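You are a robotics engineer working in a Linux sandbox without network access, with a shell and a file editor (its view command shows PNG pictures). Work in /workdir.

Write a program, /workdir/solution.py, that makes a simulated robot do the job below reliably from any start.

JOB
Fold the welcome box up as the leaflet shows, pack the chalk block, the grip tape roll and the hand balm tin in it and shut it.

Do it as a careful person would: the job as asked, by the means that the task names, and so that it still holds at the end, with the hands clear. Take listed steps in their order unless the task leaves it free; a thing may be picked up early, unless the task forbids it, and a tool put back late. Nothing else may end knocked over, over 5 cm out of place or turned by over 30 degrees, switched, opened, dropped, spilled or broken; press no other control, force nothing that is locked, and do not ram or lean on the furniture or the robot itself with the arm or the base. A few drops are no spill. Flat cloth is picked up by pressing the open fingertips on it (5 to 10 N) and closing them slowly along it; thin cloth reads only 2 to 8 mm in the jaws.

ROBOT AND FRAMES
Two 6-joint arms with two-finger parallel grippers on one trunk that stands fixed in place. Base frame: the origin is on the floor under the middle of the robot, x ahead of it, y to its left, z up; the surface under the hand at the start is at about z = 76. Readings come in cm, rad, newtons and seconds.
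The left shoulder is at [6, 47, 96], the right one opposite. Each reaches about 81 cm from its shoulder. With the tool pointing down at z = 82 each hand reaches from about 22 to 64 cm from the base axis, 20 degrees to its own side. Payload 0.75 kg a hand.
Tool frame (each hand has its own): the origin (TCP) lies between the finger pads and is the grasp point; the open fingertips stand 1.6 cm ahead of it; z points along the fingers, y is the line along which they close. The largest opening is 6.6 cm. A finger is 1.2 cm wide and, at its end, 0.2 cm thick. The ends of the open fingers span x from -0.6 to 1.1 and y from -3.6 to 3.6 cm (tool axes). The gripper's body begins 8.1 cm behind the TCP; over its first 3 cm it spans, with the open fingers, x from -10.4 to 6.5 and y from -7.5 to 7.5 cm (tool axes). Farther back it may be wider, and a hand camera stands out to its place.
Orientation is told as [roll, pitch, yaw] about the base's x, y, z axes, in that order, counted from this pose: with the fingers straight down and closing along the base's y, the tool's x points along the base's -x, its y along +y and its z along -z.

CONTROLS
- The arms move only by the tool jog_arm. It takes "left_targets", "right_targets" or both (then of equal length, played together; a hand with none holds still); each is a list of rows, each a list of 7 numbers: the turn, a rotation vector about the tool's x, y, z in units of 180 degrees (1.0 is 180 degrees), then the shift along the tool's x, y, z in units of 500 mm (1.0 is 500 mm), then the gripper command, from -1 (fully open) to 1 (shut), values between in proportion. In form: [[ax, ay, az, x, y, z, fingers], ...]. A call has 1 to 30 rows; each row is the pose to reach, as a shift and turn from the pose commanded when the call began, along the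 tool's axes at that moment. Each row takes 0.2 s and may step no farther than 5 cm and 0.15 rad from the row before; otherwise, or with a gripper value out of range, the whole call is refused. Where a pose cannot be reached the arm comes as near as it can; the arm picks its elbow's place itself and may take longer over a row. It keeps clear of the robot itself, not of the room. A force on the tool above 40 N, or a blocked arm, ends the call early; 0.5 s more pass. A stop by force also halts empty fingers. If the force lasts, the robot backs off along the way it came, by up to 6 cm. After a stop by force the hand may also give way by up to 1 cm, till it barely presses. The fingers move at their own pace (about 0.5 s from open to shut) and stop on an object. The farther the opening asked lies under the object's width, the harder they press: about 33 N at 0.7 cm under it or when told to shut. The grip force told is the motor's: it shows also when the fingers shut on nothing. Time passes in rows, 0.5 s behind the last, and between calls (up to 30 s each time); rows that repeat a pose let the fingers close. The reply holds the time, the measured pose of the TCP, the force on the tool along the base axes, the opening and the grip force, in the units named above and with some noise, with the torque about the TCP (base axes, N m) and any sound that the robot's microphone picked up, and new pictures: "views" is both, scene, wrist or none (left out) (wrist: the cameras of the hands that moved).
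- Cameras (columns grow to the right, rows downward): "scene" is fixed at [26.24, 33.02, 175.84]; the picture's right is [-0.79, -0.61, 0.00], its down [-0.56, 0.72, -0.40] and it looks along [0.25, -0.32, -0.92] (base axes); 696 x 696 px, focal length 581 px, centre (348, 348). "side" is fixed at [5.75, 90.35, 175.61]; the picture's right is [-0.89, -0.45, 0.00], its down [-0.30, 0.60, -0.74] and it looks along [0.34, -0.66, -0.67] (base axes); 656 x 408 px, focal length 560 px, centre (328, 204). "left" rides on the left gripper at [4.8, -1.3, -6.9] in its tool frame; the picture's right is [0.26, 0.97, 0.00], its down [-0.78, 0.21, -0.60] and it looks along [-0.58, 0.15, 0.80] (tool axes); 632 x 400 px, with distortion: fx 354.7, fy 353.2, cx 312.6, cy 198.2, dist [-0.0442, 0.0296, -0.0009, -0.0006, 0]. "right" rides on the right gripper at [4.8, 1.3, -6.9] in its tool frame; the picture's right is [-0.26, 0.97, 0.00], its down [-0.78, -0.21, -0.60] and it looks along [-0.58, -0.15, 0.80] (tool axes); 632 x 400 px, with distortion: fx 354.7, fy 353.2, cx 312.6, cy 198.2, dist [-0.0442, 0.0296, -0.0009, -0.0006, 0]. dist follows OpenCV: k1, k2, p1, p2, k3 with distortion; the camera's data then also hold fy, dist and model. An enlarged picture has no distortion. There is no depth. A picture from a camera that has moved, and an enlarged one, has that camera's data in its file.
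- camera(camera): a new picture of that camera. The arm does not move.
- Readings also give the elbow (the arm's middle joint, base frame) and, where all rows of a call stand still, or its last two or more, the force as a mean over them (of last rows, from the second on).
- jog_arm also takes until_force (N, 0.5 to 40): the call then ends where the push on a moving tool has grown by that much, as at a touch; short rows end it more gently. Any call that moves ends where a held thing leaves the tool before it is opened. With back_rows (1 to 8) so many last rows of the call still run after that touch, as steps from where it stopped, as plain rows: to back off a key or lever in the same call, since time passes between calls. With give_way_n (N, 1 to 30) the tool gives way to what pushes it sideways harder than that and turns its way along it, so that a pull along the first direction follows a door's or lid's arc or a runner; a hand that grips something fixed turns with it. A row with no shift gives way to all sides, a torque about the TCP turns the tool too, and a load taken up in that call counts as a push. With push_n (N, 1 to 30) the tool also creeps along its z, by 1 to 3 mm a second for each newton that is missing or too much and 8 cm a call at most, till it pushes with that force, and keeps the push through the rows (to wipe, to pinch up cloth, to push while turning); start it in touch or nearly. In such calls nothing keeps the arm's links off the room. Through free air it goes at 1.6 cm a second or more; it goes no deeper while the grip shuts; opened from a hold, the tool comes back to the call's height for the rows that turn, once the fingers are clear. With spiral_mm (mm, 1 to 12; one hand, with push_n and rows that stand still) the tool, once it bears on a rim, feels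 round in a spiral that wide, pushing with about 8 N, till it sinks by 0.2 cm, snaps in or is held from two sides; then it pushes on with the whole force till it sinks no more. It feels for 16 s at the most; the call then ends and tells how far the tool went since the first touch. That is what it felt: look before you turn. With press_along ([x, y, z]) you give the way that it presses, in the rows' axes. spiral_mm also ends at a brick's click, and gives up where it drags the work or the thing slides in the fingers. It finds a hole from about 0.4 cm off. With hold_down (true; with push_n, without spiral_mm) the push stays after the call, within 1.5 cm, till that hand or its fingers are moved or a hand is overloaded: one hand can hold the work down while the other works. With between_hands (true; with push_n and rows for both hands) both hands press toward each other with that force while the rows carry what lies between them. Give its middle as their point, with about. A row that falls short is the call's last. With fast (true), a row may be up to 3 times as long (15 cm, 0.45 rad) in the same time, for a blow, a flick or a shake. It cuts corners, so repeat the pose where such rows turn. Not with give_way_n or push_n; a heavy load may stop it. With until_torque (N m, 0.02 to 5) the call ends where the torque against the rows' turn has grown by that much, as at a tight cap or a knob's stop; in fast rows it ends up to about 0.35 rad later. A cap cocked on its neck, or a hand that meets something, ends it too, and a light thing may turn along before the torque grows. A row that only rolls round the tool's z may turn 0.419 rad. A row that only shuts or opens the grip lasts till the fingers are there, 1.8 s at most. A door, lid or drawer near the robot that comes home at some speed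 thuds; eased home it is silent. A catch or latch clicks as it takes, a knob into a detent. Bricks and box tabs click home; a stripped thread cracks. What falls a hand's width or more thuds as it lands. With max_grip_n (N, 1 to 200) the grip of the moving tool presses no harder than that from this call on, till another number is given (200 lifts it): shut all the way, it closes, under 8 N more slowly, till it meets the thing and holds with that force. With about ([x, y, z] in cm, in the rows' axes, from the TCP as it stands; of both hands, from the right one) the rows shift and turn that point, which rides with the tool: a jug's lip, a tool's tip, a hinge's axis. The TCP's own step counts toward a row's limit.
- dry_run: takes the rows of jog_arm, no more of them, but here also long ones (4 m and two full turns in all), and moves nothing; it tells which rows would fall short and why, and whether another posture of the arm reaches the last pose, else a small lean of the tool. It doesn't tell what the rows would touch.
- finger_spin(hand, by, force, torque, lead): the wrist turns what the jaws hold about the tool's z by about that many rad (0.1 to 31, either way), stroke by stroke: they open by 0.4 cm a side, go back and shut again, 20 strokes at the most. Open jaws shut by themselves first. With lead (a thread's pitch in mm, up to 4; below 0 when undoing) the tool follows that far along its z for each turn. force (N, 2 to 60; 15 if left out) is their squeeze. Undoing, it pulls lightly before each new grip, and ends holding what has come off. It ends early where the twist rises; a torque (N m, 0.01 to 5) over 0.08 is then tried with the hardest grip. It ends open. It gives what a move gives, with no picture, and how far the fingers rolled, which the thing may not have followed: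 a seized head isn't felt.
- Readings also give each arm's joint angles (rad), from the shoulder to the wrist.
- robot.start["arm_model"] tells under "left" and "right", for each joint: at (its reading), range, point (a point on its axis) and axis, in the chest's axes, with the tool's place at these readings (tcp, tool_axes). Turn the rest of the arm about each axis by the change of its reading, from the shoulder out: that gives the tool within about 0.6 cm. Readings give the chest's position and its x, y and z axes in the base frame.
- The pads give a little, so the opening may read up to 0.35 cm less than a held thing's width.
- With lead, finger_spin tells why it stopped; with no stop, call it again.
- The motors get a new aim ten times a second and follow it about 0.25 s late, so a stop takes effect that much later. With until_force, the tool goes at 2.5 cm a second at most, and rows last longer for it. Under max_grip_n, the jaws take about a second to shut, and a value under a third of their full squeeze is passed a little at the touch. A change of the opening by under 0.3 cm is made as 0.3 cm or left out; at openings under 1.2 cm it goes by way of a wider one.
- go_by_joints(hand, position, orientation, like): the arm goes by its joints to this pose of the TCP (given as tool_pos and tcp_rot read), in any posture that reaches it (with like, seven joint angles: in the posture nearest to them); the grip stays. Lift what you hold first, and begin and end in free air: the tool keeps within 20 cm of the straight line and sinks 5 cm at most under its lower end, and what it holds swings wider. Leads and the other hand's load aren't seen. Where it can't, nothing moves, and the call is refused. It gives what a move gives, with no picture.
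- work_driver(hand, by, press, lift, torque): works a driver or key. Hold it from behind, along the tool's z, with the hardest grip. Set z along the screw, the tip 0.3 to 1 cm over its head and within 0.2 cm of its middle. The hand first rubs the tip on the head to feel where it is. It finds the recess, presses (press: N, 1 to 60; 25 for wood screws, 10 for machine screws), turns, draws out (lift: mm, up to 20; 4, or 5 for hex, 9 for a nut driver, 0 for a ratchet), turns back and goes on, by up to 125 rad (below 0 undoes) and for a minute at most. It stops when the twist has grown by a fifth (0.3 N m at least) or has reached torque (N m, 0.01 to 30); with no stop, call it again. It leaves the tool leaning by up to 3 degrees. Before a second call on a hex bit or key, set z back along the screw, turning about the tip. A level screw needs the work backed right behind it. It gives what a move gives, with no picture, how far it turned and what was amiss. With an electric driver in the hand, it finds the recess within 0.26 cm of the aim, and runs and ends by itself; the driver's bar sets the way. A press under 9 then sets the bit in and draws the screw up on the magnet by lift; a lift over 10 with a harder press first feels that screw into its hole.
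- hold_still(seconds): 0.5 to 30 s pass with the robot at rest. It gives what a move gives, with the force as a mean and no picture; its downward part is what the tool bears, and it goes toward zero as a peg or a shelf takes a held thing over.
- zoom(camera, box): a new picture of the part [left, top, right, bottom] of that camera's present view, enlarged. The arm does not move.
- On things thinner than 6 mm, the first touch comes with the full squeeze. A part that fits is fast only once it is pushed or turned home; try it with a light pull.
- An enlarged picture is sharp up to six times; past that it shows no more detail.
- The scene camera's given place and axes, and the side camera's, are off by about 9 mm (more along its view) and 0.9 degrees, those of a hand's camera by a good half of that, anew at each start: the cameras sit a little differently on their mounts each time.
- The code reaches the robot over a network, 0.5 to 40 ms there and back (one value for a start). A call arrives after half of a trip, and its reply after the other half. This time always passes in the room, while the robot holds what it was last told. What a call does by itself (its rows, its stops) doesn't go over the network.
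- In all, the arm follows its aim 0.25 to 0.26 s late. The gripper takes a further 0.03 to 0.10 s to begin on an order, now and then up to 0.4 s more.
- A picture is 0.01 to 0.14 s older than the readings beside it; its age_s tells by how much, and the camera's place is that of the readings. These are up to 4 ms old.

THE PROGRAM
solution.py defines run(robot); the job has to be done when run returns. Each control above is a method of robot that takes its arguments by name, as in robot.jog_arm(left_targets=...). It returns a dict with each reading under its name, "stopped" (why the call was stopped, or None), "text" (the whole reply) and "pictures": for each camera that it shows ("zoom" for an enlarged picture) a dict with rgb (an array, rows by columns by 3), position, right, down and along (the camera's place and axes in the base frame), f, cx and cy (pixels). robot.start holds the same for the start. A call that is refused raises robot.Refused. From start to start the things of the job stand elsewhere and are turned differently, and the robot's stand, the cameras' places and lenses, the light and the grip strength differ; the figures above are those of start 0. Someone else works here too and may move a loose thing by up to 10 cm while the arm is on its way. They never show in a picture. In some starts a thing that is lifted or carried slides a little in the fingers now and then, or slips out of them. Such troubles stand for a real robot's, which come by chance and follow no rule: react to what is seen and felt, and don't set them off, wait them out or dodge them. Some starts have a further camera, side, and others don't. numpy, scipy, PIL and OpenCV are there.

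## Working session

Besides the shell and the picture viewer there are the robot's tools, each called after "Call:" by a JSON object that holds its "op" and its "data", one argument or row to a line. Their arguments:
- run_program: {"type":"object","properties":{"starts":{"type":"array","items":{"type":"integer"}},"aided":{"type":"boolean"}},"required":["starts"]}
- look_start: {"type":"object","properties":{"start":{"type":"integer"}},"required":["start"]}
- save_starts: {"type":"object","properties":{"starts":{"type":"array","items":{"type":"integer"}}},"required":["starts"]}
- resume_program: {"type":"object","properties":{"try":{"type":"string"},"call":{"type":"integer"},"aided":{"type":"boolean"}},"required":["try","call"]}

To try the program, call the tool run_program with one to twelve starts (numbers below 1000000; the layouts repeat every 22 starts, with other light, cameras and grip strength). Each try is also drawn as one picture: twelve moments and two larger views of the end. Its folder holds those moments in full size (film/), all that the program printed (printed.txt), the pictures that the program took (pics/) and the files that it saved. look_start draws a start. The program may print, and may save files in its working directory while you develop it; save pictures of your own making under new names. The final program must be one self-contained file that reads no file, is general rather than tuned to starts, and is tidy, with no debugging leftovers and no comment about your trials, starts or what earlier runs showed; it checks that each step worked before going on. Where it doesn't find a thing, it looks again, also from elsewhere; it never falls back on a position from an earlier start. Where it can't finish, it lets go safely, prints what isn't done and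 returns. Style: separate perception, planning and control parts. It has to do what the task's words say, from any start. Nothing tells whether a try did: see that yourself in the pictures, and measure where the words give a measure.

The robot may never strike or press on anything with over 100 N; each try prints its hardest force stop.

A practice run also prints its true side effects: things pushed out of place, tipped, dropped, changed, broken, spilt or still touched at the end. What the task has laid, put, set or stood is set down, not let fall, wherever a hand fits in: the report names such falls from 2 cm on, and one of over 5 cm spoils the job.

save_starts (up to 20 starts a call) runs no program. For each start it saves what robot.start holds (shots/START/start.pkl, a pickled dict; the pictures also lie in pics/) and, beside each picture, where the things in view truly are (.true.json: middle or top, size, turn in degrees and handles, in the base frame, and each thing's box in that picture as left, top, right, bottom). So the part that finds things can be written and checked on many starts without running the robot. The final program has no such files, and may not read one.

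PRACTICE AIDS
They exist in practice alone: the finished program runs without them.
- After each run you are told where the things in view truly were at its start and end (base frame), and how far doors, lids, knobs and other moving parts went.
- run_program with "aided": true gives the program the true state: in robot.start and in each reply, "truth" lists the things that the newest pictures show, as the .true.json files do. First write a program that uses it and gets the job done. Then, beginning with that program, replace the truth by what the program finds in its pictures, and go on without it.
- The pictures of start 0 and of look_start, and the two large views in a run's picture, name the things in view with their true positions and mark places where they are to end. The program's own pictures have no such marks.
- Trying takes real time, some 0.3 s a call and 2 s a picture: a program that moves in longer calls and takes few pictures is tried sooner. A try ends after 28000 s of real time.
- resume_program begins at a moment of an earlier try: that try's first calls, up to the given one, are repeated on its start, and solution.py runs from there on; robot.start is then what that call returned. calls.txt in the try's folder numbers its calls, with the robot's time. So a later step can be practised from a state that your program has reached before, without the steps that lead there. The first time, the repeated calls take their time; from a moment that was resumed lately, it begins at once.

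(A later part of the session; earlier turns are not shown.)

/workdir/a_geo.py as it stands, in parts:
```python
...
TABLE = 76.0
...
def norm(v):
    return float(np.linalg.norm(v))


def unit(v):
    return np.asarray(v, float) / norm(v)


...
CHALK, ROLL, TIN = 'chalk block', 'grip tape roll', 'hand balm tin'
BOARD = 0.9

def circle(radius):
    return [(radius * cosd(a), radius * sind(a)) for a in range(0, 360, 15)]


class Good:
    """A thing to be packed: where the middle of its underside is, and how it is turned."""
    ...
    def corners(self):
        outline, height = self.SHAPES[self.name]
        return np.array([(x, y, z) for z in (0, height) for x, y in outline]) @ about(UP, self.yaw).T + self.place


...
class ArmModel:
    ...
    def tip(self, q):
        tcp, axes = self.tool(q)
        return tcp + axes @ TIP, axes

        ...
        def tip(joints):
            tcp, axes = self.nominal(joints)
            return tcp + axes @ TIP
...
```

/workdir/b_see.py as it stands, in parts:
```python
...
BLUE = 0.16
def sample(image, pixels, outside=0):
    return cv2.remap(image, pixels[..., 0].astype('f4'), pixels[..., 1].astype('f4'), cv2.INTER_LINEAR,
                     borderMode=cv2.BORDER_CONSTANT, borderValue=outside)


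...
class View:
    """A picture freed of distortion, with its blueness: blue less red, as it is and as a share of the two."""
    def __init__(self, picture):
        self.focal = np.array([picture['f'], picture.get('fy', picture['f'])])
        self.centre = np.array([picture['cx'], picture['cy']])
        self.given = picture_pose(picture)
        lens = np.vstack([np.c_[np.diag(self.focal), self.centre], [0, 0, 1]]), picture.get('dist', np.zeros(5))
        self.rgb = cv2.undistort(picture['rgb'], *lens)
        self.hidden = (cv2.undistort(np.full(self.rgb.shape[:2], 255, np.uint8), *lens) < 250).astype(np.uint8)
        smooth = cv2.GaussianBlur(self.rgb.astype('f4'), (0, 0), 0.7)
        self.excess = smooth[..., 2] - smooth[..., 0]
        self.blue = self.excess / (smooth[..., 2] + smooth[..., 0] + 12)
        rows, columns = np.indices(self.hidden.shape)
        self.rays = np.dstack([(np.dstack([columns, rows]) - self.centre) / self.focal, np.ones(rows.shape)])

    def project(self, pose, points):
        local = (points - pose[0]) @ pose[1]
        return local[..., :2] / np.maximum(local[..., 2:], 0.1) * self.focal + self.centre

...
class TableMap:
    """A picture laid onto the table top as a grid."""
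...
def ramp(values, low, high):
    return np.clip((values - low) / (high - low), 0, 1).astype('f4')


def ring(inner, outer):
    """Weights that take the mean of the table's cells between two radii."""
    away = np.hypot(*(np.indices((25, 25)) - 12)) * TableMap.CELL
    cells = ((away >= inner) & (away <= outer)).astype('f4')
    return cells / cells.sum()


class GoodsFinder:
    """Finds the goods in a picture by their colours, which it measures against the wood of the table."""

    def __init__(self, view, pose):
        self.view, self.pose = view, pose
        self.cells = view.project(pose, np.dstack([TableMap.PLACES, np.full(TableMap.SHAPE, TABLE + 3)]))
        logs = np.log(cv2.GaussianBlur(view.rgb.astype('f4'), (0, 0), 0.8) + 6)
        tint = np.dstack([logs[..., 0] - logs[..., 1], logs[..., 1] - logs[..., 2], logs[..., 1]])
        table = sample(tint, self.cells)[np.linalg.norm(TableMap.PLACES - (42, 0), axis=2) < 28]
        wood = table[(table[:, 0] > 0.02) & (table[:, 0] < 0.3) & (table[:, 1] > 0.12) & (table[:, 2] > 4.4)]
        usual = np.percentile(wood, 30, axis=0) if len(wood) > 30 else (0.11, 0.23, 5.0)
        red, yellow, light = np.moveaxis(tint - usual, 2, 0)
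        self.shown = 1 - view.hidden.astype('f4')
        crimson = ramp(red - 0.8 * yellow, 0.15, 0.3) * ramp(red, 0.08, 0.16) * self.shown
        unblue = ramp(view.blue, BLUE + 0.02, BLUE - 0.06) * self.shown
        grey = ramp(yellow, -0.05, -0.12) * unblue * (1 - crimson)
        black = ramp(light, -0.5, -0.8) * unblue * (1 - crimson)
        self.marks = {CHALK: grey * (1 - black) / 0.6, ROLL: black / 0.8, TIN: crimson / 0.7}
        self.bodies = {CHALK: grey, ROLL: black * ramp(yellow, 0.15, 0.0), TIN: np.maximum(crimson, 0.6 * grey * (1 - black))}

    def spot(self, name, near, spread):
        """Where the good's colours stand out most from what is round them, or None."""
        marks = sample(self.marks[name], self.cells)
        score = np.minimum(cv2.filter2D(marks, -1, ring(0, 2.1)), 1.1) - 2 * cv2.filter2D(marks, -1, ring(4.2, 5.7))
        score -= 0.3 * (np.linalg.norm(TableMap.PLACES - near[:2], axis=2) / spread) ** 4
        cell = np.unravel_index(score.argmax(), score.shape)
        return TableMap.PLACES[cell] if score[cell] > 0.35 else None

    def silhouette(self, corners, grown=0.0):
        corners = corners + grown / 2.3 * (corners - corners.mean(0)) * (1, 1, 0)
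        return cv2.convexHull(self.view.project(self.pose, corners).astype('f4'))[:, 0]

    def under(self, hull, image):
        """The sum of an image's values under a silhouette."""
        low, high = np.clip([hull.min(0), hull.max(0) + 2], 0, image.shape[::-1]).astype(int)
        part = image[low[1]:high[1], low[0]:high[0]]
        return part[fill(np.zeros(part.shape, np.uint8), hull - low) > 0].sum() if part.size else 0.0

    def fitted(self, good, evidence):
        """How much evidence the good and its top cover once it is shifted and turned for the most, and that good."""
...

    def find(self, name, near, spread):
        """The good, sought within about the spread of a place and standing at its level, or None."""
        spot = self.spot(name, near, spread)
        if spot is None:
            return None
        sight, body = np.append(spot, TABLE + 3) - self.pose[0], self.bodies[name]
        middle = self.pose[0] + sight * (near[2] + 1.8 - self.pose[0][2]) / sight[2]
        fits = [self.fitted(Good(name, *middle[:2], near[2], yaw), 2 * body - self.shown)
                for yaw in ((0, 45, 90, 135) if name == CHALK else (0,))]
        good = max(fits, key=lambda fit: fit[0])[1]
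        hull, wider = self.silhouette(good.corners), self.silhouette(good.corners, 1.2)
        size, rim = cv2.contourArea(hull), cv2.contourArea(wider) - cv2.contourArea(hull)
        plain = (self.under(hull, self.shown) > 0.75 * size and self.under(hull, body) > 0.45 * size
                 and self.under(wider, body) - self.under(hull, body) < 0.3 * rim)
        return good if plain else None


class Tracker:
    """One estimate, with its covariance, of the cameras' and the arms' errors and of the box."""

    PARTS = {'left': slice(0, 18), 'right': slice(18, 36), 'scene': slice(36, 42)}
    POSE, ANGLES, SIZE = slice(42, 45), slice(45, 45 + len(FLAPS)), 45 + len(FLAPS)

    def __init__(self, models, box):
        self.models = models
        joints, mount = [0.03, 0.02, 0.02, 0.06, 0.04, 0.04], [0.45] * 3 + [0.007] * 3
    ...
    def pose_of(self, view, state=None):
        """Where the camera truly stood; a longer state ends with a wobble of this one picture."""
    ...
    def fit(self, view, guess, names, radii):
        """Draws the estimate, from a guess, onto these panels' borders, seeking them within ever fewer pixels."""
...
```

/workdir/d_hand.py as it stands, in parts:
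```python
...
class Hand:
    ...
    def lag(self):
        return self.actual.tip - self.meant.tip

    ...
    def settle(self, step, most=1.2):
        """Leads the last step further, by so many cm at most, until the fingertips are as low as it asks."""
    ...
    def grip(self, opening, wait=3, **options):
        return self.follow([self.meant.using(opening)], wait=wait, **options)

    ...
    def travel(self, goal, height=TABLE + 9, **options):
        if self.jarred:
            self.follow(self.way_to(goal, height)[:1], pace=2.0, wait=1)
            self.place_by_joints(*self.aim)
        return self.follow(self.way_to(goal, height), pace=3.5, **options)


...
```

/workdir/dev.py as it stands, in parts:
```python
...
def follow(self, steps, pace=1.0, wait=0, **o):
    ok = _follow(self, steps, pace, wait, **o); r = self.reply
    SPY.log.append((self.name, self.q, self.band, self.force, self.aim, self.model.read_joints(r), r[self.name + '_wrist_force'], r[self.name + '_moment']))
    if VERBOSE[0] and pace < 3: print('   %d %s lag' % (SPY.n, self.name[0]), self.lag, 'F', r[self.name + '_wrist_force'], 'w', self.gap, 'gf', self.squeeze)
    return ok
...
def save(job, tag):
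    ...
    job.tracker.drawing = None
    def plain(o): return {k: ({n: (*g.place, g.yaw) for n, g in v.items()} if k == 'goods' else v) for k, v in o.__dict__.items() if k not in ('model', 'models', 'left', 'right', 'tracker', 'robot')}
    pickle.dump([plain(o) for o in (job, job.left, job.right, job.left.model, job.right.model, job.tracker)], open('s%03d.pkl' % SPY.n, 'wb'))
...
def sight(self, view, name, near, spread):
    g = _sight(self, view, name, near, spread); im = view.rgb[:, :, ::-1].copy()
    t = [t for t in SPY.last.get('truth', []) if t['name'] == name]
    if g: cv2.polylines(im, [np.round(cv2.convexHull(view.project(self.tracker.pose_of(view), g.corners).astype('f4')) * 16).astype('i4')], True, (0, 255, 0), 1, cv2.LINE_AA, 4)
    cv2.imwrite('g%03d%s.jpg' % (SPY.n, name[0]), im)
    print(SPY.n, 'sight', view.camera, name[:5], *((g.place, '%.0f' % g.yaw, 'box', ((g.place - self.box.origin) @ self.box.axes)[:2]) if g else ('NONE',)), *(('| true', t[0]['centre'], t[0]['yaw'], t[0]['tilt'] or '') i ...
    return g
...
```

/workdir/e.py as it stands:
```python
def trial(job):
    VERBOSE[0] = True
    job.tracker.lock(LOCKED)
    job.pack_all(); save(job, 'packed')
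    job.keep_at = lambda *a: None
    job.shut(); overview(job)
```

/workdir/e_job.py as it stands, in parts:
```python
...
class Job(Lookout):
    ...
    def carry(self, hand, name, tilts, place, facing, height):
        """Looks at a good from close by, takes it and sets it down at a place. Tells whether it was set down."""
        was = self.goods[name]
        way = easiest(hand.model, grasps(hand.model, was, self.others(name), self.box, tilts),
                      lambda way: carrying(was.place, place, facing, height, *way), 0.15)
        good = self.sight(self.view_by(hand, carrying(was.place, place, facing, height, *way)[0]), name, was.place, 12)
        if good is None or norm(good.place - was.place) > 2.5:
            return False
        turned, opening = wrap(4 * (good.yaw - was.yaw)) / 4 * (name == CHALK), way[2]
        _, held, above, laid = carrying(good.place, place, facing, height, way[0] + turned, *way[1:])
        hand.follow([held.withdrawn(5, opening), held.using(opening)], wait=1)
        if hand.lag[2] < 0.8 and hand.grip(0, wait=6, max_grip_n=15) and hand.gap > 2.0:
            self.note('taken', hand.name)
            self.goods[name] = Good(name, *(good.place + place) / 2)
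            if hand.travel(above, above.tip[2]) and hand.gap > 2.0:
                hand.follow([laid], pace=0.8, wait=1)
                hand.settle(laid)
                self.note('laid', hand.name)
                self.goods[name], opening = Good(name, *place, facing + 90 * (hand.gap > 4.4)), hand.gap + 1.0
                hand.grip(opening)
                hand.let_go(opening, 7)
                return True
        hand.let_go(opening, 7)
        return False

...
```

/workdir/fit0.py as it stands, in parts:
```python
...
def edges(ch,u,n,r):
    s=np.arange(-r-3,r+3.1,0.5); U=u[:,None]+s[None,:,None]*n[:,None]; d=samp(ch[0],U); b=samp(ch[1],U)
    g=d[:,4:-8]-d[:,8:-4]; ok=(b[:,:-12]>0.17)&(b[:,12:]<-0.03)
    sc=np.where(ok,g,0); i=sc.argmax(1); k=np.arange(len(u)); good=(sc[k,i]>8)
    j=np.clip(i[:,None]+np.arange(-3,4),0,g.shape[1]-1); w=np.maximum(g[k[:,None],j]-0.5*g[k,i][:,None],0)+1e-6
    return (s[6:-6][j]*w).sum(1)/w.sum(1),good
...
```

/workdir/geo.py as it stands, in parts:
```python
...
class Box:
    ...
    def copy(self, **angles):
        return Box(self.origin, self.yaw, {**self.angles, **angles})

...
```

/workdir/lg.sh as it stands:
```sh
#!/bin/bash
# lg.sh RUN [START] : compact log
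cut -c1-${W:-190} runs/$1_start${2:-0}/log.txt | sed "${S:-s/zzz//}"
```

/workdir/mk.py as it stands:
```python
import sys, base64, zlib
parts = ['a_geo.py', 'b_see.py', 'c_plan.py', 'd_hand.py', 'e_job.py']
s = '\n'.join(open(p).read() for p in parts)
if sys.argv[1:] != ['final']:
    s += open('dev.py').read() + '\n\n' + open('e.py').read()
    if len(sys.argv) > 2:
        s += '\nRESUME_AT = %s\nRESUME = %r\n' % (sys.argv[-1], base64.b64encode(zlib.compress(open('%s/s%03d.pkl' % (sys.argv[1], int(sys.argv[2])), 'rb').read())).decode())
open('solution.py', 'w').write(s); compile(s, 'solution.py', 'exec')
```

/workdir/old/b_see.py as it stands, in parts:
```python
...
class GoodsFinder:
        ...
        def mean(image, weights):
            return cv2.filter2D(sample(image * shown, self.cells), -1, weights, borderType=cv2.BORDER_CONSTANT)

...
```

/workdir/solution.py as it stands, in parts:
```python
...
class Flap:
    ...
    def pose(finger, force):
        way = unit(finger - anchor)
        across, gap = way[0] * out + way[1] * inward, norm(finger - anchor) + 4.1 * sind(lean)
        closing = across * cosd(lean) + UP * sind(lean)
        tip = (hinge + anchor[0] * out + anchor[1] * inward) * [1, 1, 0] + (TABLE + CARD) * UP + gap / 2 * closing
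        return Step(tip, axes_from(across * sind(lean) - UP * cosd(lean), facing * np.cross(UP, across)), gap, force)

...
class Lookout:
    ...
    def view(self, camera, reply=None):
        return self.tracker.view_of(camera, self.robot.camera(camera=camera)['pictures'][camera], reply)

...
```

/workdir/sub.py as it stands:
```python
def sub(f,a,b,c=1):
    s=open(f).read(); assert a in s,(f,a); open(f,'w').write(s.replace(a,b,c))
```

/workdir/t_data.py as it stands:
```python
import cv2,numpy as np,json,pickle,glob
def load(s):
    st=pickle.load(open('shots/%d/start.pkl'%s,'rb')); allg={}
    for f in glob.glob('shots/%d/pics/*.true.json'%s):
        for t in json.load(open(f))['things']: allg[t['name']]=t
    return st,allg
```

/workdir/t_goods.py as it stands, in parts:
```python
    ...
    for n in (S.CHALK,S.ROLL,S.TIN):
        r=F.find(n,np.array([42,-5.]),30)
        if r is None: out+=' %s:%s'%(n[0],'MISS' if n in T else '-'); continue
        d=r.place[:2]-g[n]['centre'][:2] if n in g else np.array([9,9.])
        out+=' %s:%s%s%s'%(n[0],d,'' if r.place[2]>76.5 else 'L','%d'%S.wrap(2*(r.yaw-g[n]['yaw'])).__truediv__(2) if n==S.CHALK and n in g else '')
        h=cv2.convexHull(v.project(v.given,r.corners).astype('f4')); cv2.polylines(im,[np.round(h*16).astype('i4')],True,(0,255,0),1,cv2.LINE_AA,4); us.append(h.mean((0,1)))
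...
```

View /workdir/v/m.png

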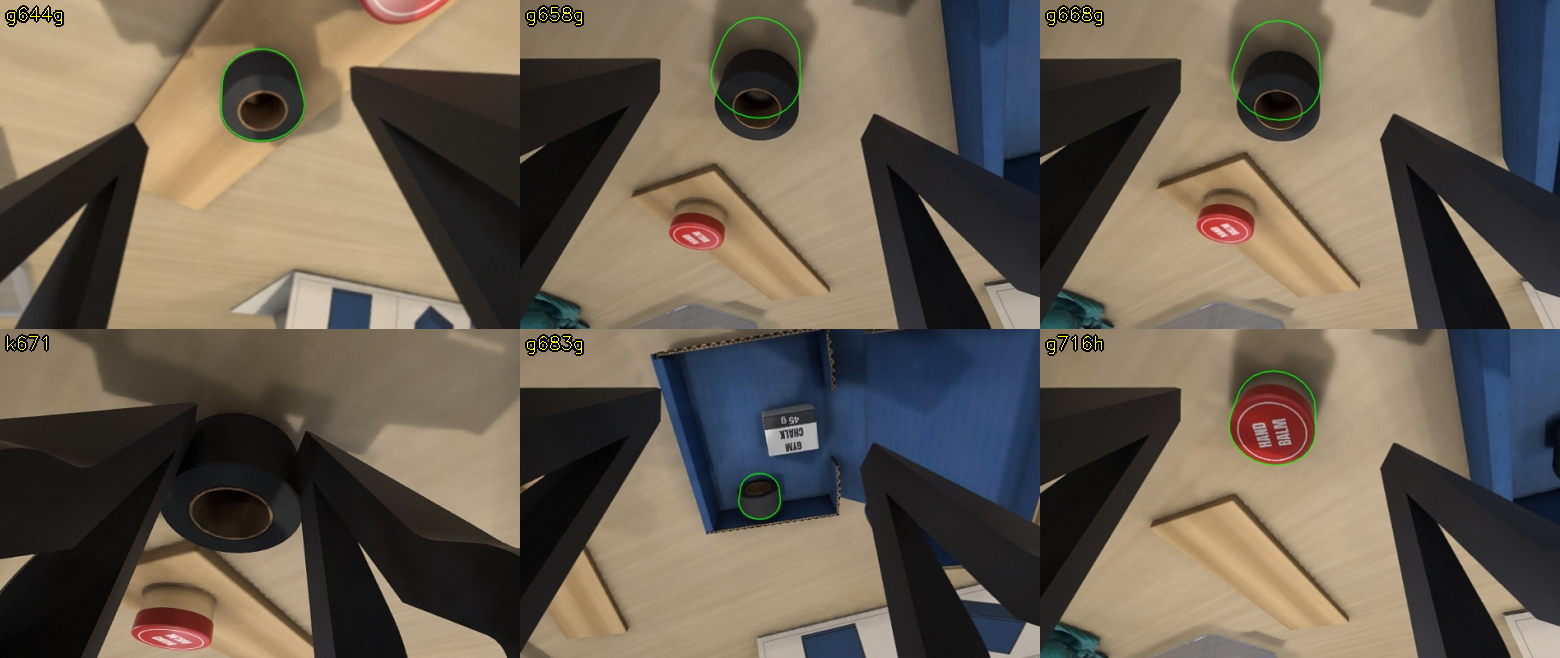

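```bash
cd /workdir && python3 - <<'E'
from sub import sub
sub('b_see.py','''        logs = np.log(cv2.GaussianBlur(view.rgb.astype('f4'), (0, 0), 0.8) + 6)
''','''        smooth = cv2.GaussianBlur(view.rgb.astype('f4'), (0, 0), 0.8)
        logs, self.tones = np.log(smooth + 6), np.log(smooth + 25)
''')
sub('b_see.py','''        unblue = ramp(view.blue, BLUE + 0.02, BLUE - 0.06) * self.shown
        grey = ramp(yellow, -0.05, -0.12) * unblue * (1 - crimson)
        black = ramp(light, -0.5, -0.8) * unblue * (1 - crimson)
''','''        other = self.shown - crimson
        grey = ramp(yellow, -0.05, -0.12) * ramp(view.blue, BLUE + 0.02, BLUE - 0.06) * other
        black = ramp(light + np.clip(4 * yellow + 0.5, 0, 0.4), -0.5, -0.8) * ramp(view.blue, BLUE + 0.1, BLUE) * other
''')
sub('b_see.py','''    def find(self, name, near, spread):
        """The good, sought''','''    def rims(self, good):
        """Points on those of the good's level edges that the camera sees, and their normals in the picture."""
        loops = list(good.corners.reshape(2, -1, 3))
        loops += [loops[1].mean(0) + CORE * (loops[1] - loops[1].mean(0))] * (good.name == ROLL)
        shares = (0.5,) if len(loops[0]) > 4 else np.linspace(0.1, 0.9, 6)
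        points, alongs = [], []
        for k, loop in enumerate(loops):
            for a, b in zip(loop, np.roll(loop, -1, 0)):
                if k or ((a + b) / 2 - good.place) @ (self.pose[0] - a) > 0:
                    points += [a + share * (b - a) for share in shares]
                    alongs += [np.subtract(*self.view.project(self.pose, np.array([a, b])))] * len(shares)
        return np.array(points), np.array([unit([y, -x]) for x, y in alongs])

    def sharpened(self, good):
        """The good, shifted and turned a little so that its rims lie on the picture's sharpest edges."""
        shifts = np.c_[(np.indices((51, 51)).reshape(2, -1).T - 25) * 0.08, np.zeros(51 * 51)]
        best = -np.inf, good
        for yaw in good.yaw + (np.arange(-15, 16, 2.5) if good.name == CHALK else np.zeros(1)):
            points, normals = self.rims(Good(good.name, *good.place, yaw))
            pixels = self.view.project(self.pose, points + shifts[:, None])
            steps = np.linalg.norm(sample(self.tones, pixels + 1.3 * normals) - sample(self.tones, pixels - 1.3 * normals), axis=2)
            merits = (steps / (steps + 0.4) * sample(self.shown, pixels)).mean(1) - 0.02 * np.square(shifts).sum(1)
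            if merits.max() > best[0]:
                best = merits.max(), Good(good.name, *good.place + shifts[merits.argmax()], yaw)
        self.merit = best[0]
        return best[1]

    def find(self, name, near, spread):
        """The good, sought''')
sub('b_see.py','good = max(fits, key=lambda fit: fit[0])[1]','good = self.sharpened(max(fits, key=lambda fit: fit[0])[1])')
sub('a_geo.py','BOARD = 0.9','BOARD, CORE = 0.9, 0.55')
E
python3 mk.py final
cat > t_goods2.py <<'E'
import solution as S, json, glob, numpy as np, cv2, sys
from PIL import Image
def pic(f):
    d=json.load(open(f[:-4]+'.json')); d['rgb']=np.array(Image.open(f).convert('RGB')); return d
if __name__=='__main__':
  ims=[]
  for run in sys.argv[1:]:
    for f in sorted(glob.glob('runs/%s/pics/*.png'%run)):
        if 'scene' in f or 'zoom' in f: continue
        p=pic(f); v=S.View(p); cam='left' if 'left' in f else 'right'
        if v.given[0][2]>98 or v.given[0][2]<88: continue
        F=S.GoodsFinder(v,v.given)
        near=v.given[0]+v.given[1][:,2]*(76-v.given[0][2])/v.given[1][2,2]
        for n in (S.CHALK,S.ROLL,S.TIN):
            out=[]
            for lv in np.arange(74,79.1,.5):
                r=F.find(n,np.array([*near[:2],lv]),9)
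                if r: out.append((F.merit,lv,r))
            if not out: continue
            m,lv,r=max(out,key=lambda o:o[0]); im=v.rgb[:,:,::-1].copy()
            u=v.project(v.given,F.rims(r)[0])
            for q in u: cv2.circle(im,(int(q[0]+.5),int(q[1]+.5)),1,(0,255,0),-1)
            c=u.mean(0); im=cv2.getRectSubPix(im,(170,170),(float(c[0]),float(c[1]))); cv2.putText(im,'%s %.2f %.1f'%(f.split('/')[-1][:5],m,lv),(2,14),0,.45,(0,255,255),1); ims.append(im)
  ims+=[np.zeros_like(ims[0])]*(-len(ims)%8)
  cv2.imwrite('v/m.png',np.vstack([np.hstack(ims[i:i+8]) for i in range(0,len(ims),8)]))
E
time python3 t_goods2.py 065_start0 066_start0
```

```text
Traceback (most recent call last):
  File "/workdir/t_goods2.py", line 10, in <module>
    p=pic(f); v=S.View(p); cam='left' if 'left' in f else 'right'
                ~~~~~~^^^
  File "/workdir/solution.py", line 347, in __init__
    self.rgb = cv2.undistort(picture['rgb'], *lens)
               ~~~~~~~~~~~~~^^^^^^^^^^^^^^^^^^^^^^^
cv2.error: OpenCV(4.12.0) :-1: error: (-5:Bad argument) in function 'undistort'
> Overload resolution failed:
>  - distCoeffs is not a numpy array, neither a scalar
>  - Expected Ptr<cv::UMat> for argument 'distCoeffs'


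real	0m0.977s
user	0m0.823s
sys	0m0.182s
```

View /workdir/v/m.png

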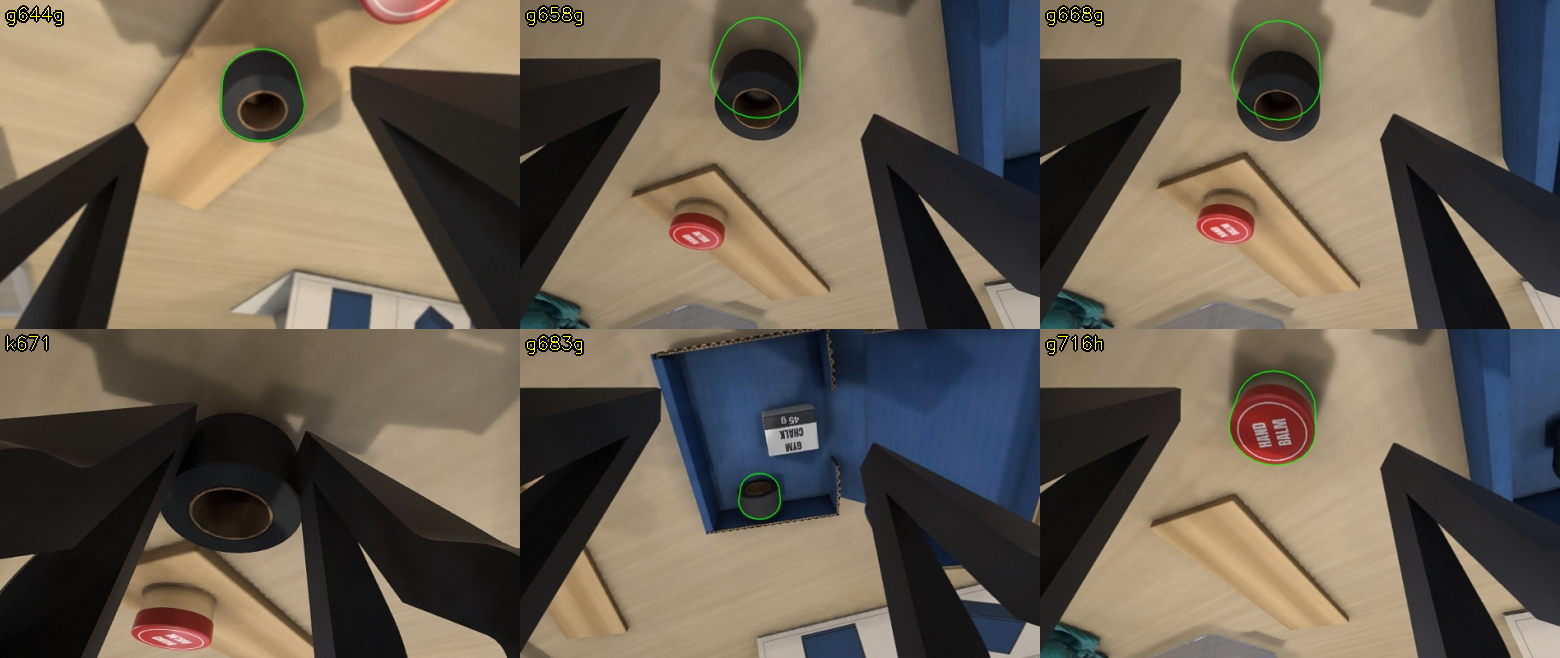

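```bash
cd /workdir && sed -i "s/picture.get('dist', np.zeros(5))/np.array(picture.get('dist', [0.0] * 5))/" b_see.py && python3 mk.py final && time python3 t_goods2.py 065_start0 066_start0
```

```text
real	0m24.761s
user	0m24.815s
sys	0m0.294s
```

View /workdir/v/m.png

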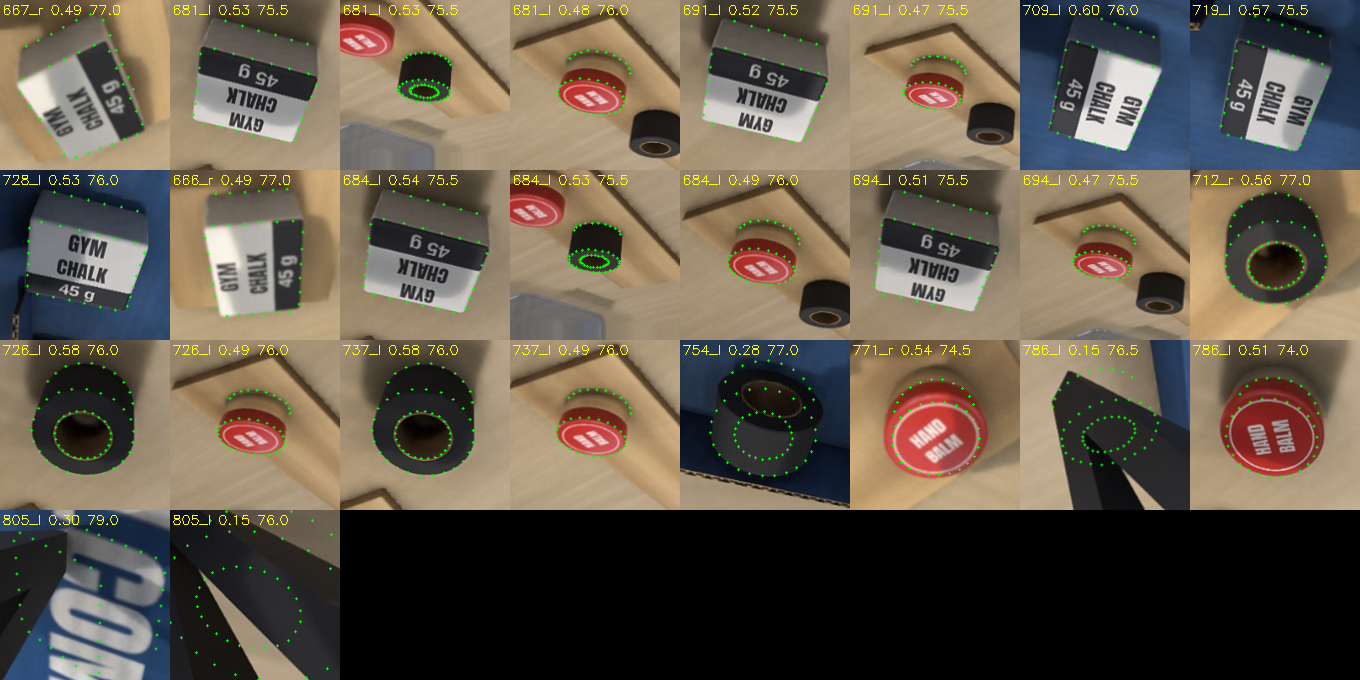

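```bash
cd /workdir && python3 - <<'E'
from sub import sub
sub('b_see.py','''        loops = list(good.corners.reshape(2, -1, 3))
        loops += [loops[1].mean(0) + CORE * (loops[1] - loops[1].mean(0))] * (good.name == ROLL)
        shares = (0.5,) if len(loops[0]) > 4 else np.linspace(0.1, 0.9, 6)
        points, alongs = [], []
        for k, loop in enumerate(loops):
            for a, b in zip(loop, np.roll(loop, -1, 0)):
                if k or ((a + b) / 2 - good.place) @ (self.pose[0] - a) > 0:
''','''        foot, top = good.corners.reshape(2, -1, 3)
        shares = (0.5,) if len(foot) > 4 else np.linspace(0.1, 0.9, 6)
        points, alongs = [], []
        for size, level in self.RIMS[good.name]:
            loop = good.place + size * (foot - good.place) + level * (top - foot)
            for a, b in zip(loop, np.roll(loop, -1, 0)):
                if level == 1 or ((a + b) / 2 - loop.mean(0)) @ (self.pose[0] - a) > 0:
''')
sub('b_see.py','''    """Finds the goods in a picture by their colours, which it measures against the wood of the table."""
''','''    """Finds the goods in a picture by their colours, which it measures against the wood of the table, and by their edges."""

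    RIMS = {CHALK: ((1, 0), (1, 1)), ROLL: ((1, 0), (1, 1), (0.55, 1)), TIN: ((0.96, 0), (1, 0.55), (0.97, 1), (0.84, 1))}
''')
sub('a_geo.py','BOARD, CORE = 0.9, 0.55','BOARD = 0.9')
E
python3 mk.py final; sed -i 's/for n in (S.CHALK,S.ROLL,S.TIN):/for n in (S.TIN,):/' t_goods2.py; python3 t_goods2.py 066_start0
python3 - <<'E'
import cv2,numpy as np
a=cv2.imread('/workdir/v/m.png')[:170]; a=cv2.resize(a[:,680:1190],None,fx=2,fy=2,interpolation=cv2.INTER_CUBIC); cv2.imwrite('/workdir/v/m.png',a)
E
```

```text
(no output)
```

View /workdir/v/m.png

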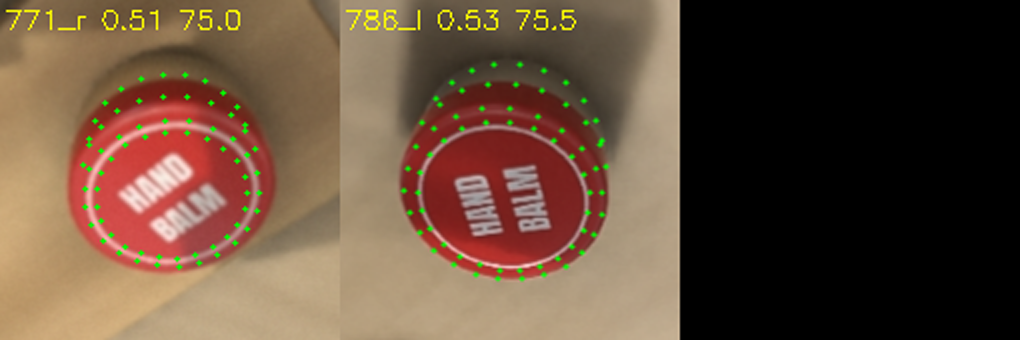

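```bash
cd /workdir && python3 - <<'E'
from sub import sub
sub('t_goods.py','np.array([42,-5.]),30','np.array([42,-5.,76.9]),28')
sub('t_goods.py',"""out+=' %s:%s%s%s'%(n[0],d,'' if r.place[2]>76.5 else 'L',""","""out+=' %s:%s%s%s'%(n[0],d,'%d '%(100*F.merit),""")
E
python3 t_goods.py 2>&1 | sed 's/\[ */[/g;s/ *\]/]/g;s/  */ /g'
```

```text
 0 | s c:[0.5 -0.9]54 0 g:[0.4 -0.8]66 h:[0.5 -1.5]47 | r c:[-0.1 -2.1]53 0 g:[-0.4 -2.1]58 h:[-0.3 -2.2]42 0.2
 1 | s c:[-0.8 1.]57 0 g:[-1. 1.2]54 h:[-1.1 1.1]52 | r c:MISS g:[-1.2 -0.4]56 h:[-1.8 -1.6]46 0.1
 2 | s c:[-0.9 -1.8]53 0 g:[-0.8 -1.5]63 h:[-0.6 -1.5]48 | r c:[-0.4 -2.4]50 -5 g:[-0.5 -3.1]58 h:[-0.4 -3.9]43 0.2
 3 | s c:MISS g:MISS h:[-1.6 1.2]45 | r c:[0.3 -0.1]57 -6 g:[0.4 -1.1]61 h:[0.5 -1.9]46 0.2
 4 | s c:[-0.5 0.4]53 -2 g:[-0.6 0.7]63 h:[-1. 0.1]37 | r c:[-2.7 0.4]36 -2 g:[-1.3 0.8]59 h:[-0.5 1.5]43 0.2
 5 | s c:[-0.8 -3.8]58 -1 g:[-1. -3.7]62 h:[-1. -3.8]49 | r c:[-0.7 -2.]45 -1 g:[-0.4 -1.9]57 h:[-0. -1.7]45 0.2
 6 | s c:[1.3 0.7]63 0 g:MISS h:[1.8 1.1]48 | r c:- g:[0. -1.8]53 h:[-0. -1.5]42 0.1
 7 | s c:[0.9 -0.3]60 0 g:MISS h:[0.9 0.1]55 | r c:[1.9 -0.5]40 0 g:[1.8 -0.6]58 h:[1.8 -0.9]47 0.2
 8 | s c:MISS g:MISS h:[-0.8 0.4]30 | r c:MISS g:[4.2 15.7]13 h:[0.1 -0.]43 0.2
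 9 | s c:[1. -0.4]55 0 g:[1.1 -0.1]62 h:[1.1 0.1]47 | r c:[-0.8 -2.2]38 -3 g:[-1.6 -1.6]54 h:[-2.1 -1.2]42 0.2
10 | s c:- g:[0.2 -0.8]60 h:[0.2 -0.9]44 | r c:MISS g:[-0.2 -0.2]51 h:[0.2 0.3]43 0.2
11 | s c:MISS g:[0.2 0.5]61 h:[0. 0.5]46 | r c:MISS g:[-0.2 1.5]53 h:[-0.2 1.3]44 0.1
12 | s c:MISS g:MISS h:[0.9 0.2]49 | r c:[-0.4 -1.]54 0 g:[-0.6 -1.]55 h:[-0.3 -0.8]48 0.2
13 | s c:MISS g:MISS h:[1.2 1.3]52 | r c:[-0.8 -1.4]43 -7 g:[-0.6 -1.1]50 h:[-0.1 -1.1]36 0.2
14 | s c:[-1.1 -0.5]58 1 g:[-0.8 -0.3]62 h:[-0.9 -0.]49 | r c:MISS g:[-1.6 -0.3]61 h:[-1.9 -0.2]48 0.2
15 | s c:MISS g:MISS h:[2.6 0.8]50 | r c:[0.7 0.]58 3 g:[0.5 0.5]59 h:[0.4 1.]46 0.2
16 | s c:[-1.7 0.4]58 -1 g:[-1.9 0.5]64 h:[-1.6 0.8]49 | r c:- g:- h:- 0.0
17 | s c:[0.5 -0.8]60 0 g:MISS h:[0.7 -0.7]37 | r c:[-2.1 1.1]48 -4 g:[-1.7 1.1]61 h:[-1.2 1.]47 0.2
18 | s c:[1.2 -1.1]55 1 g:[1.1 -1.]62 h:[1. -0.8]45 | r c:[3.8 -2.]44 4 g:[3.3 -2.5]57 h:[3.2 -2.8]49 0.2
19 | s c:MISS g:MISS h:[-1.7 2.1]49 | r c:MISS g:[-0.8 -0.8]53 h:[-1.1 -0.8]43 0.1
20 | s c:[2.3 -0.7]56 -3 g:[2.2 -0.4]65 h:[2. -0.]49 | r c:[1. -0.6]52 -1 g:[1.1 -0.7]61 h:[1.1 -0.8]45 0.2
21 | s c:MISS g:[-0.2 0.]61 h:[-0.4 -0.]48 | r c:[-0. 1.1]52 1 g:[-0.1 1.]55 h:MISS 0.2
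```

View /workdir/v/m.png

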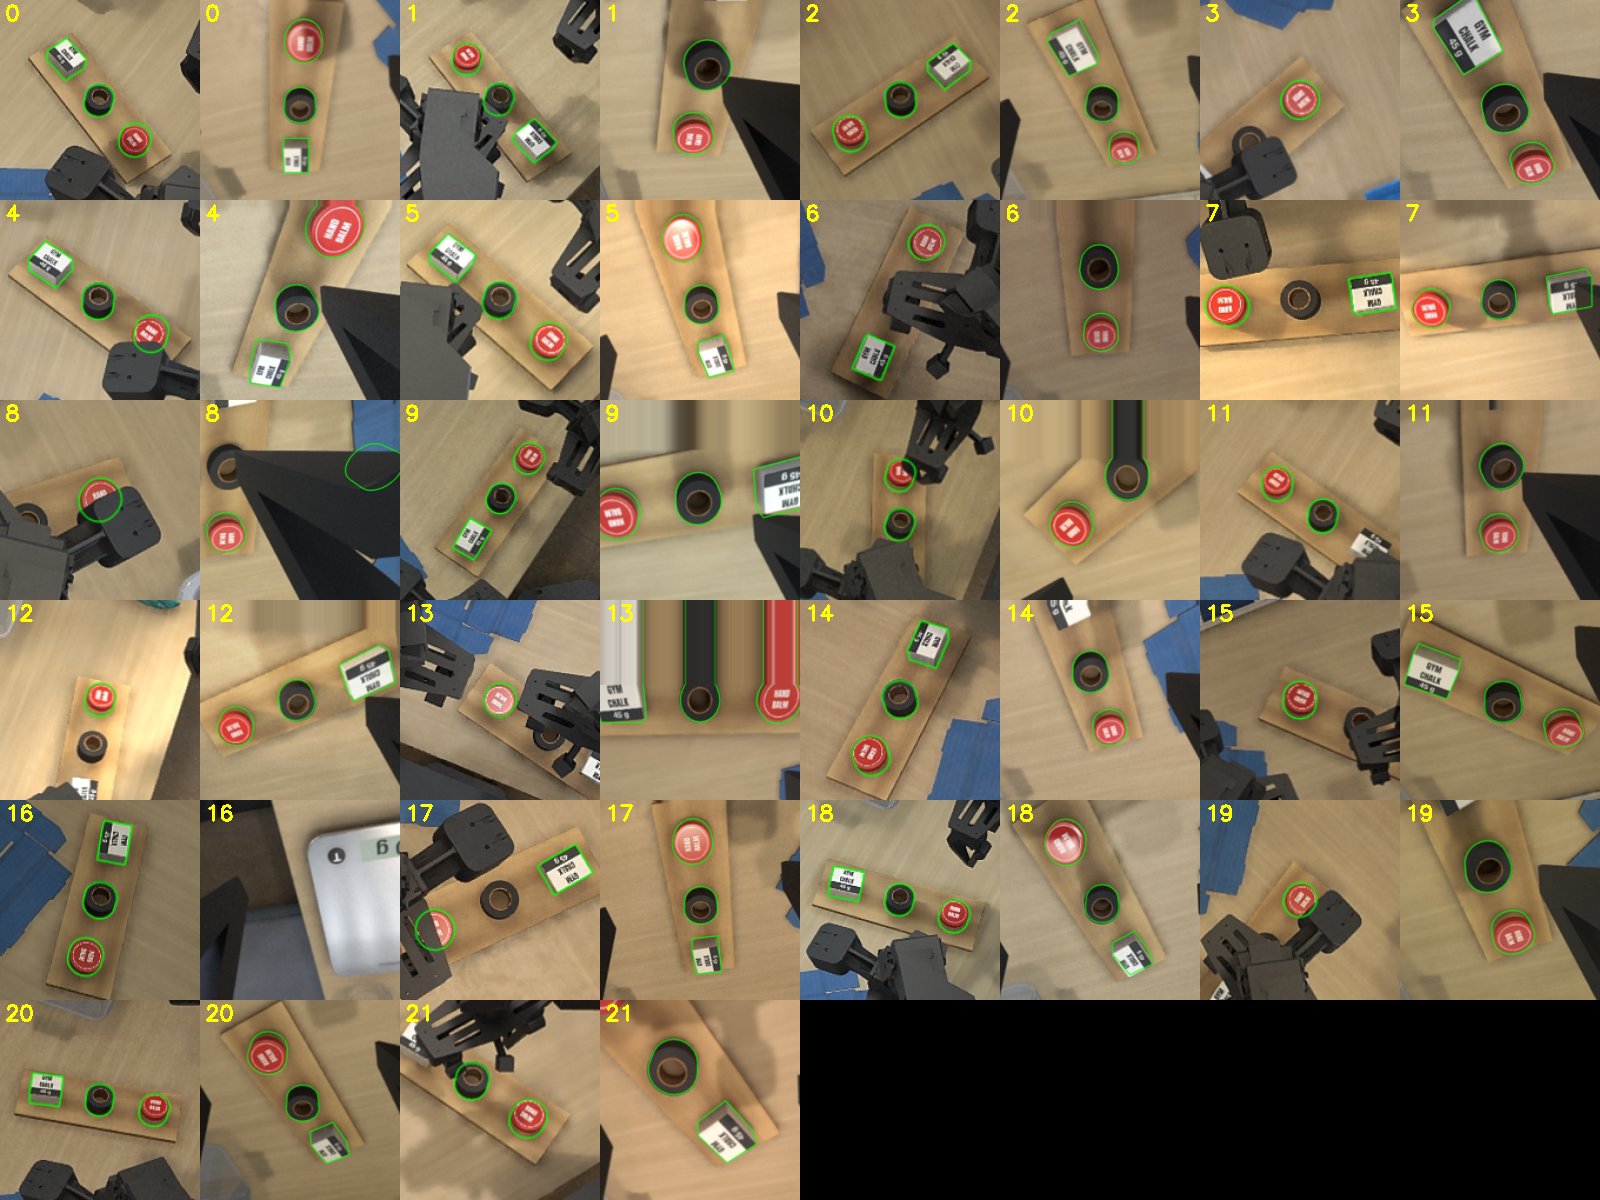

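```bash
cd /workdir && python3 - <<'E'
from sub import sub
s=open('b_see.py').read()
a=s.index("    def spot(self"); b=s.index("    def silhouette(self")
s=s[:a]+'''    def spots(self, name, near, spread):
        """Where the good's colours stand out from what is round them, the likeliest first."""
        marks = sample(self.marks[name], self.cells)
        score = np.minimum(cv2.filter2D(marks, -1, ring(0, 2.1)), 1.1) - 2 * cv2.filter2D(marks, -1, ring(4.2, 5.7))
        score -= 0.3 * (np.linalg.norm(TableMap.PLACES - near[:2], axis=2) / spread) ** 4
        peaks = (score > 0.25) & (score == cv2.dilate(score, np.ones((11, 11), np.uint8)))
        return TableMap.PLACES[peaks][np.argsort(-score[peaks])[:3]]

'''+s[b:]
a=s.index("    def find(self, name, near, spread):"); b=s.index("class Tracker")
s=s[:a]+'''    def find(self, name, near, spread):
        """The good, sought within about the spread of a place and standing at its level, or None."""
        body = self.bodies[name]
        for spot in self.spots(name, near, spread):
            sight = np.append(spot, TABLE + 3) - self.pose[0]
            middle = self.pose[0] + sight * (near[2] + 1.8 - self.pose[0][2]) / sight[2]
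            fits = [self.fitted(Good(name, *middle[:2], near[2], yaw), 2 * body - self.shown)
                    for yaw in ((0, 45, 90, 135) if name == CHALK else (0,))]
            sharpness, good = self.sharpened(max(fits, key=lambda fit: fit[0])[1])
            hull, wider = self.silhouette(good.corners), self.silhouette(good.corners, 1.2)
            size, rim = cv2.contourArea(hull), cv2.contourArea(wider) - cv2.contourArea(hull)
            self.merit = sharpness; self.why = sharpness, self.under(hull, self.shown) / size, self.under(hull, body) / size, (self.under(wider, body) - self.under(hull, body)) / rim
            if (sharpness > 0.33 and self.under(hull, self.shown) > 0.75 * size and self.under(hull, body) > 0.35 * size
                    and self.under(wider, body) - self.under(hull, body) < 0.3 * rim):
                return good
        return None


'''+s[b:]
s=s.replace('''        self.merit = best[0]
        return best[1]
''','''        return best
''').replace('''"""The good, shifted and turned a little so that its rims lie on the picture's sharpest edges."""''','''"""How sharp the picture's edges are under the good's rims once it is shifted and turned for the most, and that good."""''')
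s=s.replace("ROLL: black * ramp(yellow, 0.15, 0.0)","ROLL: black")
open('b_see.py','w').write(s)
sub('t_goods.py',"""'%d '%(100*F.merit),""","""'%s'%(100*np.array(F.why)[[0,2,3]]).astype(int),""")
sub('t_goods.py',"""(n[0],d,""","""(n[0],'',""")
E
python3 mk.py final; python3 t_goods.py 2>&1 | sed 's/\[ */[/g;s/ *\]/]/g;s/  */ /g'
```

```text
 0 | s c:[54 77 0]0 g:[66 70 0] h:[47 92 0] | r c:[53 78 0]0 g:[58 66 0] h:[42 91 3] 0.2
 1 | s c:[57 81 0]0 g:[54 78 17] h:[52 84 2] | r c:MISS g:[56 88 8] h:[46 76 0] 0.1
 2 | s c:[53 82 0]0 g:[63 61 0] h:[48 82 4] | r c:[50 85 0]-5 g:[58 68 0] h:[43 77 0] 0.2
 3 | s c:MISS g:MISS h:[45 91 0] | r c:[57 96 0]-6 g:[61 80 0] h:[46 75 0] 0.2
 4 | s c:[53 84 0]-2 g:[63 68 0] h:[37 70 6] | r c:[36 75 0]-2 g:[59 75 5] h:[43 84 0] 0.2
 5 | s c:[58 95 5]-1 g:[62 63 4] h:[49 91 3] | r c:[45 86 0]-1 g:[57 64 0] h:[45 81 0] 0.2
 6 | s c:[63 92 0]0 g:MISS h:[48 92 3] | r c:- g:[53 82 0] h:[42 86 0] 0.1
 7 | s c:[60 91 0]0 g:[61 46 0] h:[55 87 0] | r c:[40 83 2]0 g:[58 68 0] h:[47 89 1] 0.2
 8 | s c:MISS g:MISS h:MISS | r c:MISS g:[43 71 13] h:[43 81 2] 0.2
 9 | s c:[55 87 0]0 g:[62 71 0] h:[47 87 0] | r c:[38 88 5]-3 g:[54 79 0] h:[42 82 0] 0.2
10 | s c:- g:[60 61 3] h:[44 68 1] | r c:MISS g:[51 54 0] h:[43 82 0] 0.3
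11 | s c:MISS g:[61 64 0] h:[46 86 3] | r c:MISS g:[53 70 2] h:[44 83 0] 0.1
12 | s c:MISS g:[63 46 0] h:[49 79 0] | r c:[54 82 0]0 g:[55 53 0] h:[48 87 0] 0.2
13 | s c:MISS g:MISS h:[52 91 5] | r c:[43 84 0]-7 g:[50 70 0] h:[36 80 1] 0.2
14 | s c:[58 87 0]1 g:[62 67 0] h:[49 86 4] | r c:MISS g:[61 67 0] h:[48 80 0] 0.2
15 | s c:MISS g:[40 69 26] h:[50 89 2] | r c:[58 82 1]3 g:[62 82 0] h:[46 80 5] 0.2
16 | s c:[58 93 0]-1 g:[64 67 0] h:[49 92 1] | r c:- g:- h:- 0.0
17 | s c:[60 86 0]0 g:[60 51 0] h:[37 59 9] | r c:[48 72 0]-4 g:[61 70 0] h:[47 84 0] 0.2
18 | s c:[55 79 0]1 g:[62 73 0] h:[45 86 3] | r c:[44 87 6]4 g:[57 85 2] h:[49 90 4] 0.2
19 | s c:MISS g:MISS h:[49 89 4] | r c:MISS g:[53 80 0] h:[43 79 0] 0.2
20 | s c:[56 82 0]-3 g:[65 68 0] h:[49 84 4] | r c:[52 87 0]-1 g:[61 78 0] h:[45 87 0] 0.2
21 | s c:MISS g:[61 65 15] h:[48 85 3] | r c:[52 88 0]1 g:[55 70 0] h:MISS 0.2
```

```bash
cd /workdir && W=100 ./lg.sh 066 | grep -B1 'note taken' | grep lag; python3 - <<'E'
from sub import sub
sub('e_job.py','''        if hand.lag[2] < 0.8 and hand.grip(0, wait=6, max_grip_n=15) and hand.gap > 2.0:
''','''        width = 4.0 if name == CHALK else 4.5
        if hand.lag[2] < 0.8 and hand.grip(0, wait=6, max_grip_n=15) and hand.gap > width - 0.4:
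''')
sub('e_job.py','''            if hand.travel(above, above.tip[2]) and hand.gap > 2.0:
                hand.follow([laid], pace=0.8, wait=1)
                hand.settle(laid)
''','''            if hand.travel(above, above.tip[2]) and hand.gap > 2.0 and hand.follow([laid], pace=0.8, wait=1):
                hand.settle(laid)
''')
sub('dev.py',"if k not in ('model', 'models', 'left', 'right', 'tracker', 'robot')}","if k not in ('model', 'models', 'left', 'right', 'tracker', 'robot') and not callable(v)}")
sub('dev.py',"""    cv2.imwrite('g%03d%s.jpg' % (SPY.n, name[0]), im)""","""    cv2.imwrite('g%03d%s.jpg' % (SPY.n, name[0]), im); pickle.dump((view.rgb, view.hidden, view.focal, view.centre, self.tracker.pose_of(view), near, spread), open('g%03d%s.pkl' % (SPY.n, name[0]), 'wb'))""")
E
python3 mk.py runs/060_start0 589
```

```text
   600 r lag [ 0.15 -0.01  0.06] F [-13.5, -8.6, 2.4] w 3.92 gf 12.8
   628 l lag [ 0.13 -0.24  0.15] F [-3.6, 6.0, 4.1] w 4.93 gf 12.8
   646 r lag [0.12 0.04 0.04] F [-10.9, -9.0, 2.0] w 4.5 gf 12.5
   670 l lag [ 0.06 -0.21  0.12] F [-3.8, 10.9, 3.5] w 3.38 gf 13.0
   687 l lag [ 0.31 -0.01  0.14] F [-10.9, 9.0, 3.9] w 4.32 gf 13.0
   704 r lag [-0.02  0.07  0.04] F [-6.6, -8.0, 3.8] w 4.54 gf 12.7
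   718 l lag [ 0.16 -0.18  0.12] F [-0.8, 2.3, 5.5] w 4.54 gf 12.5
```

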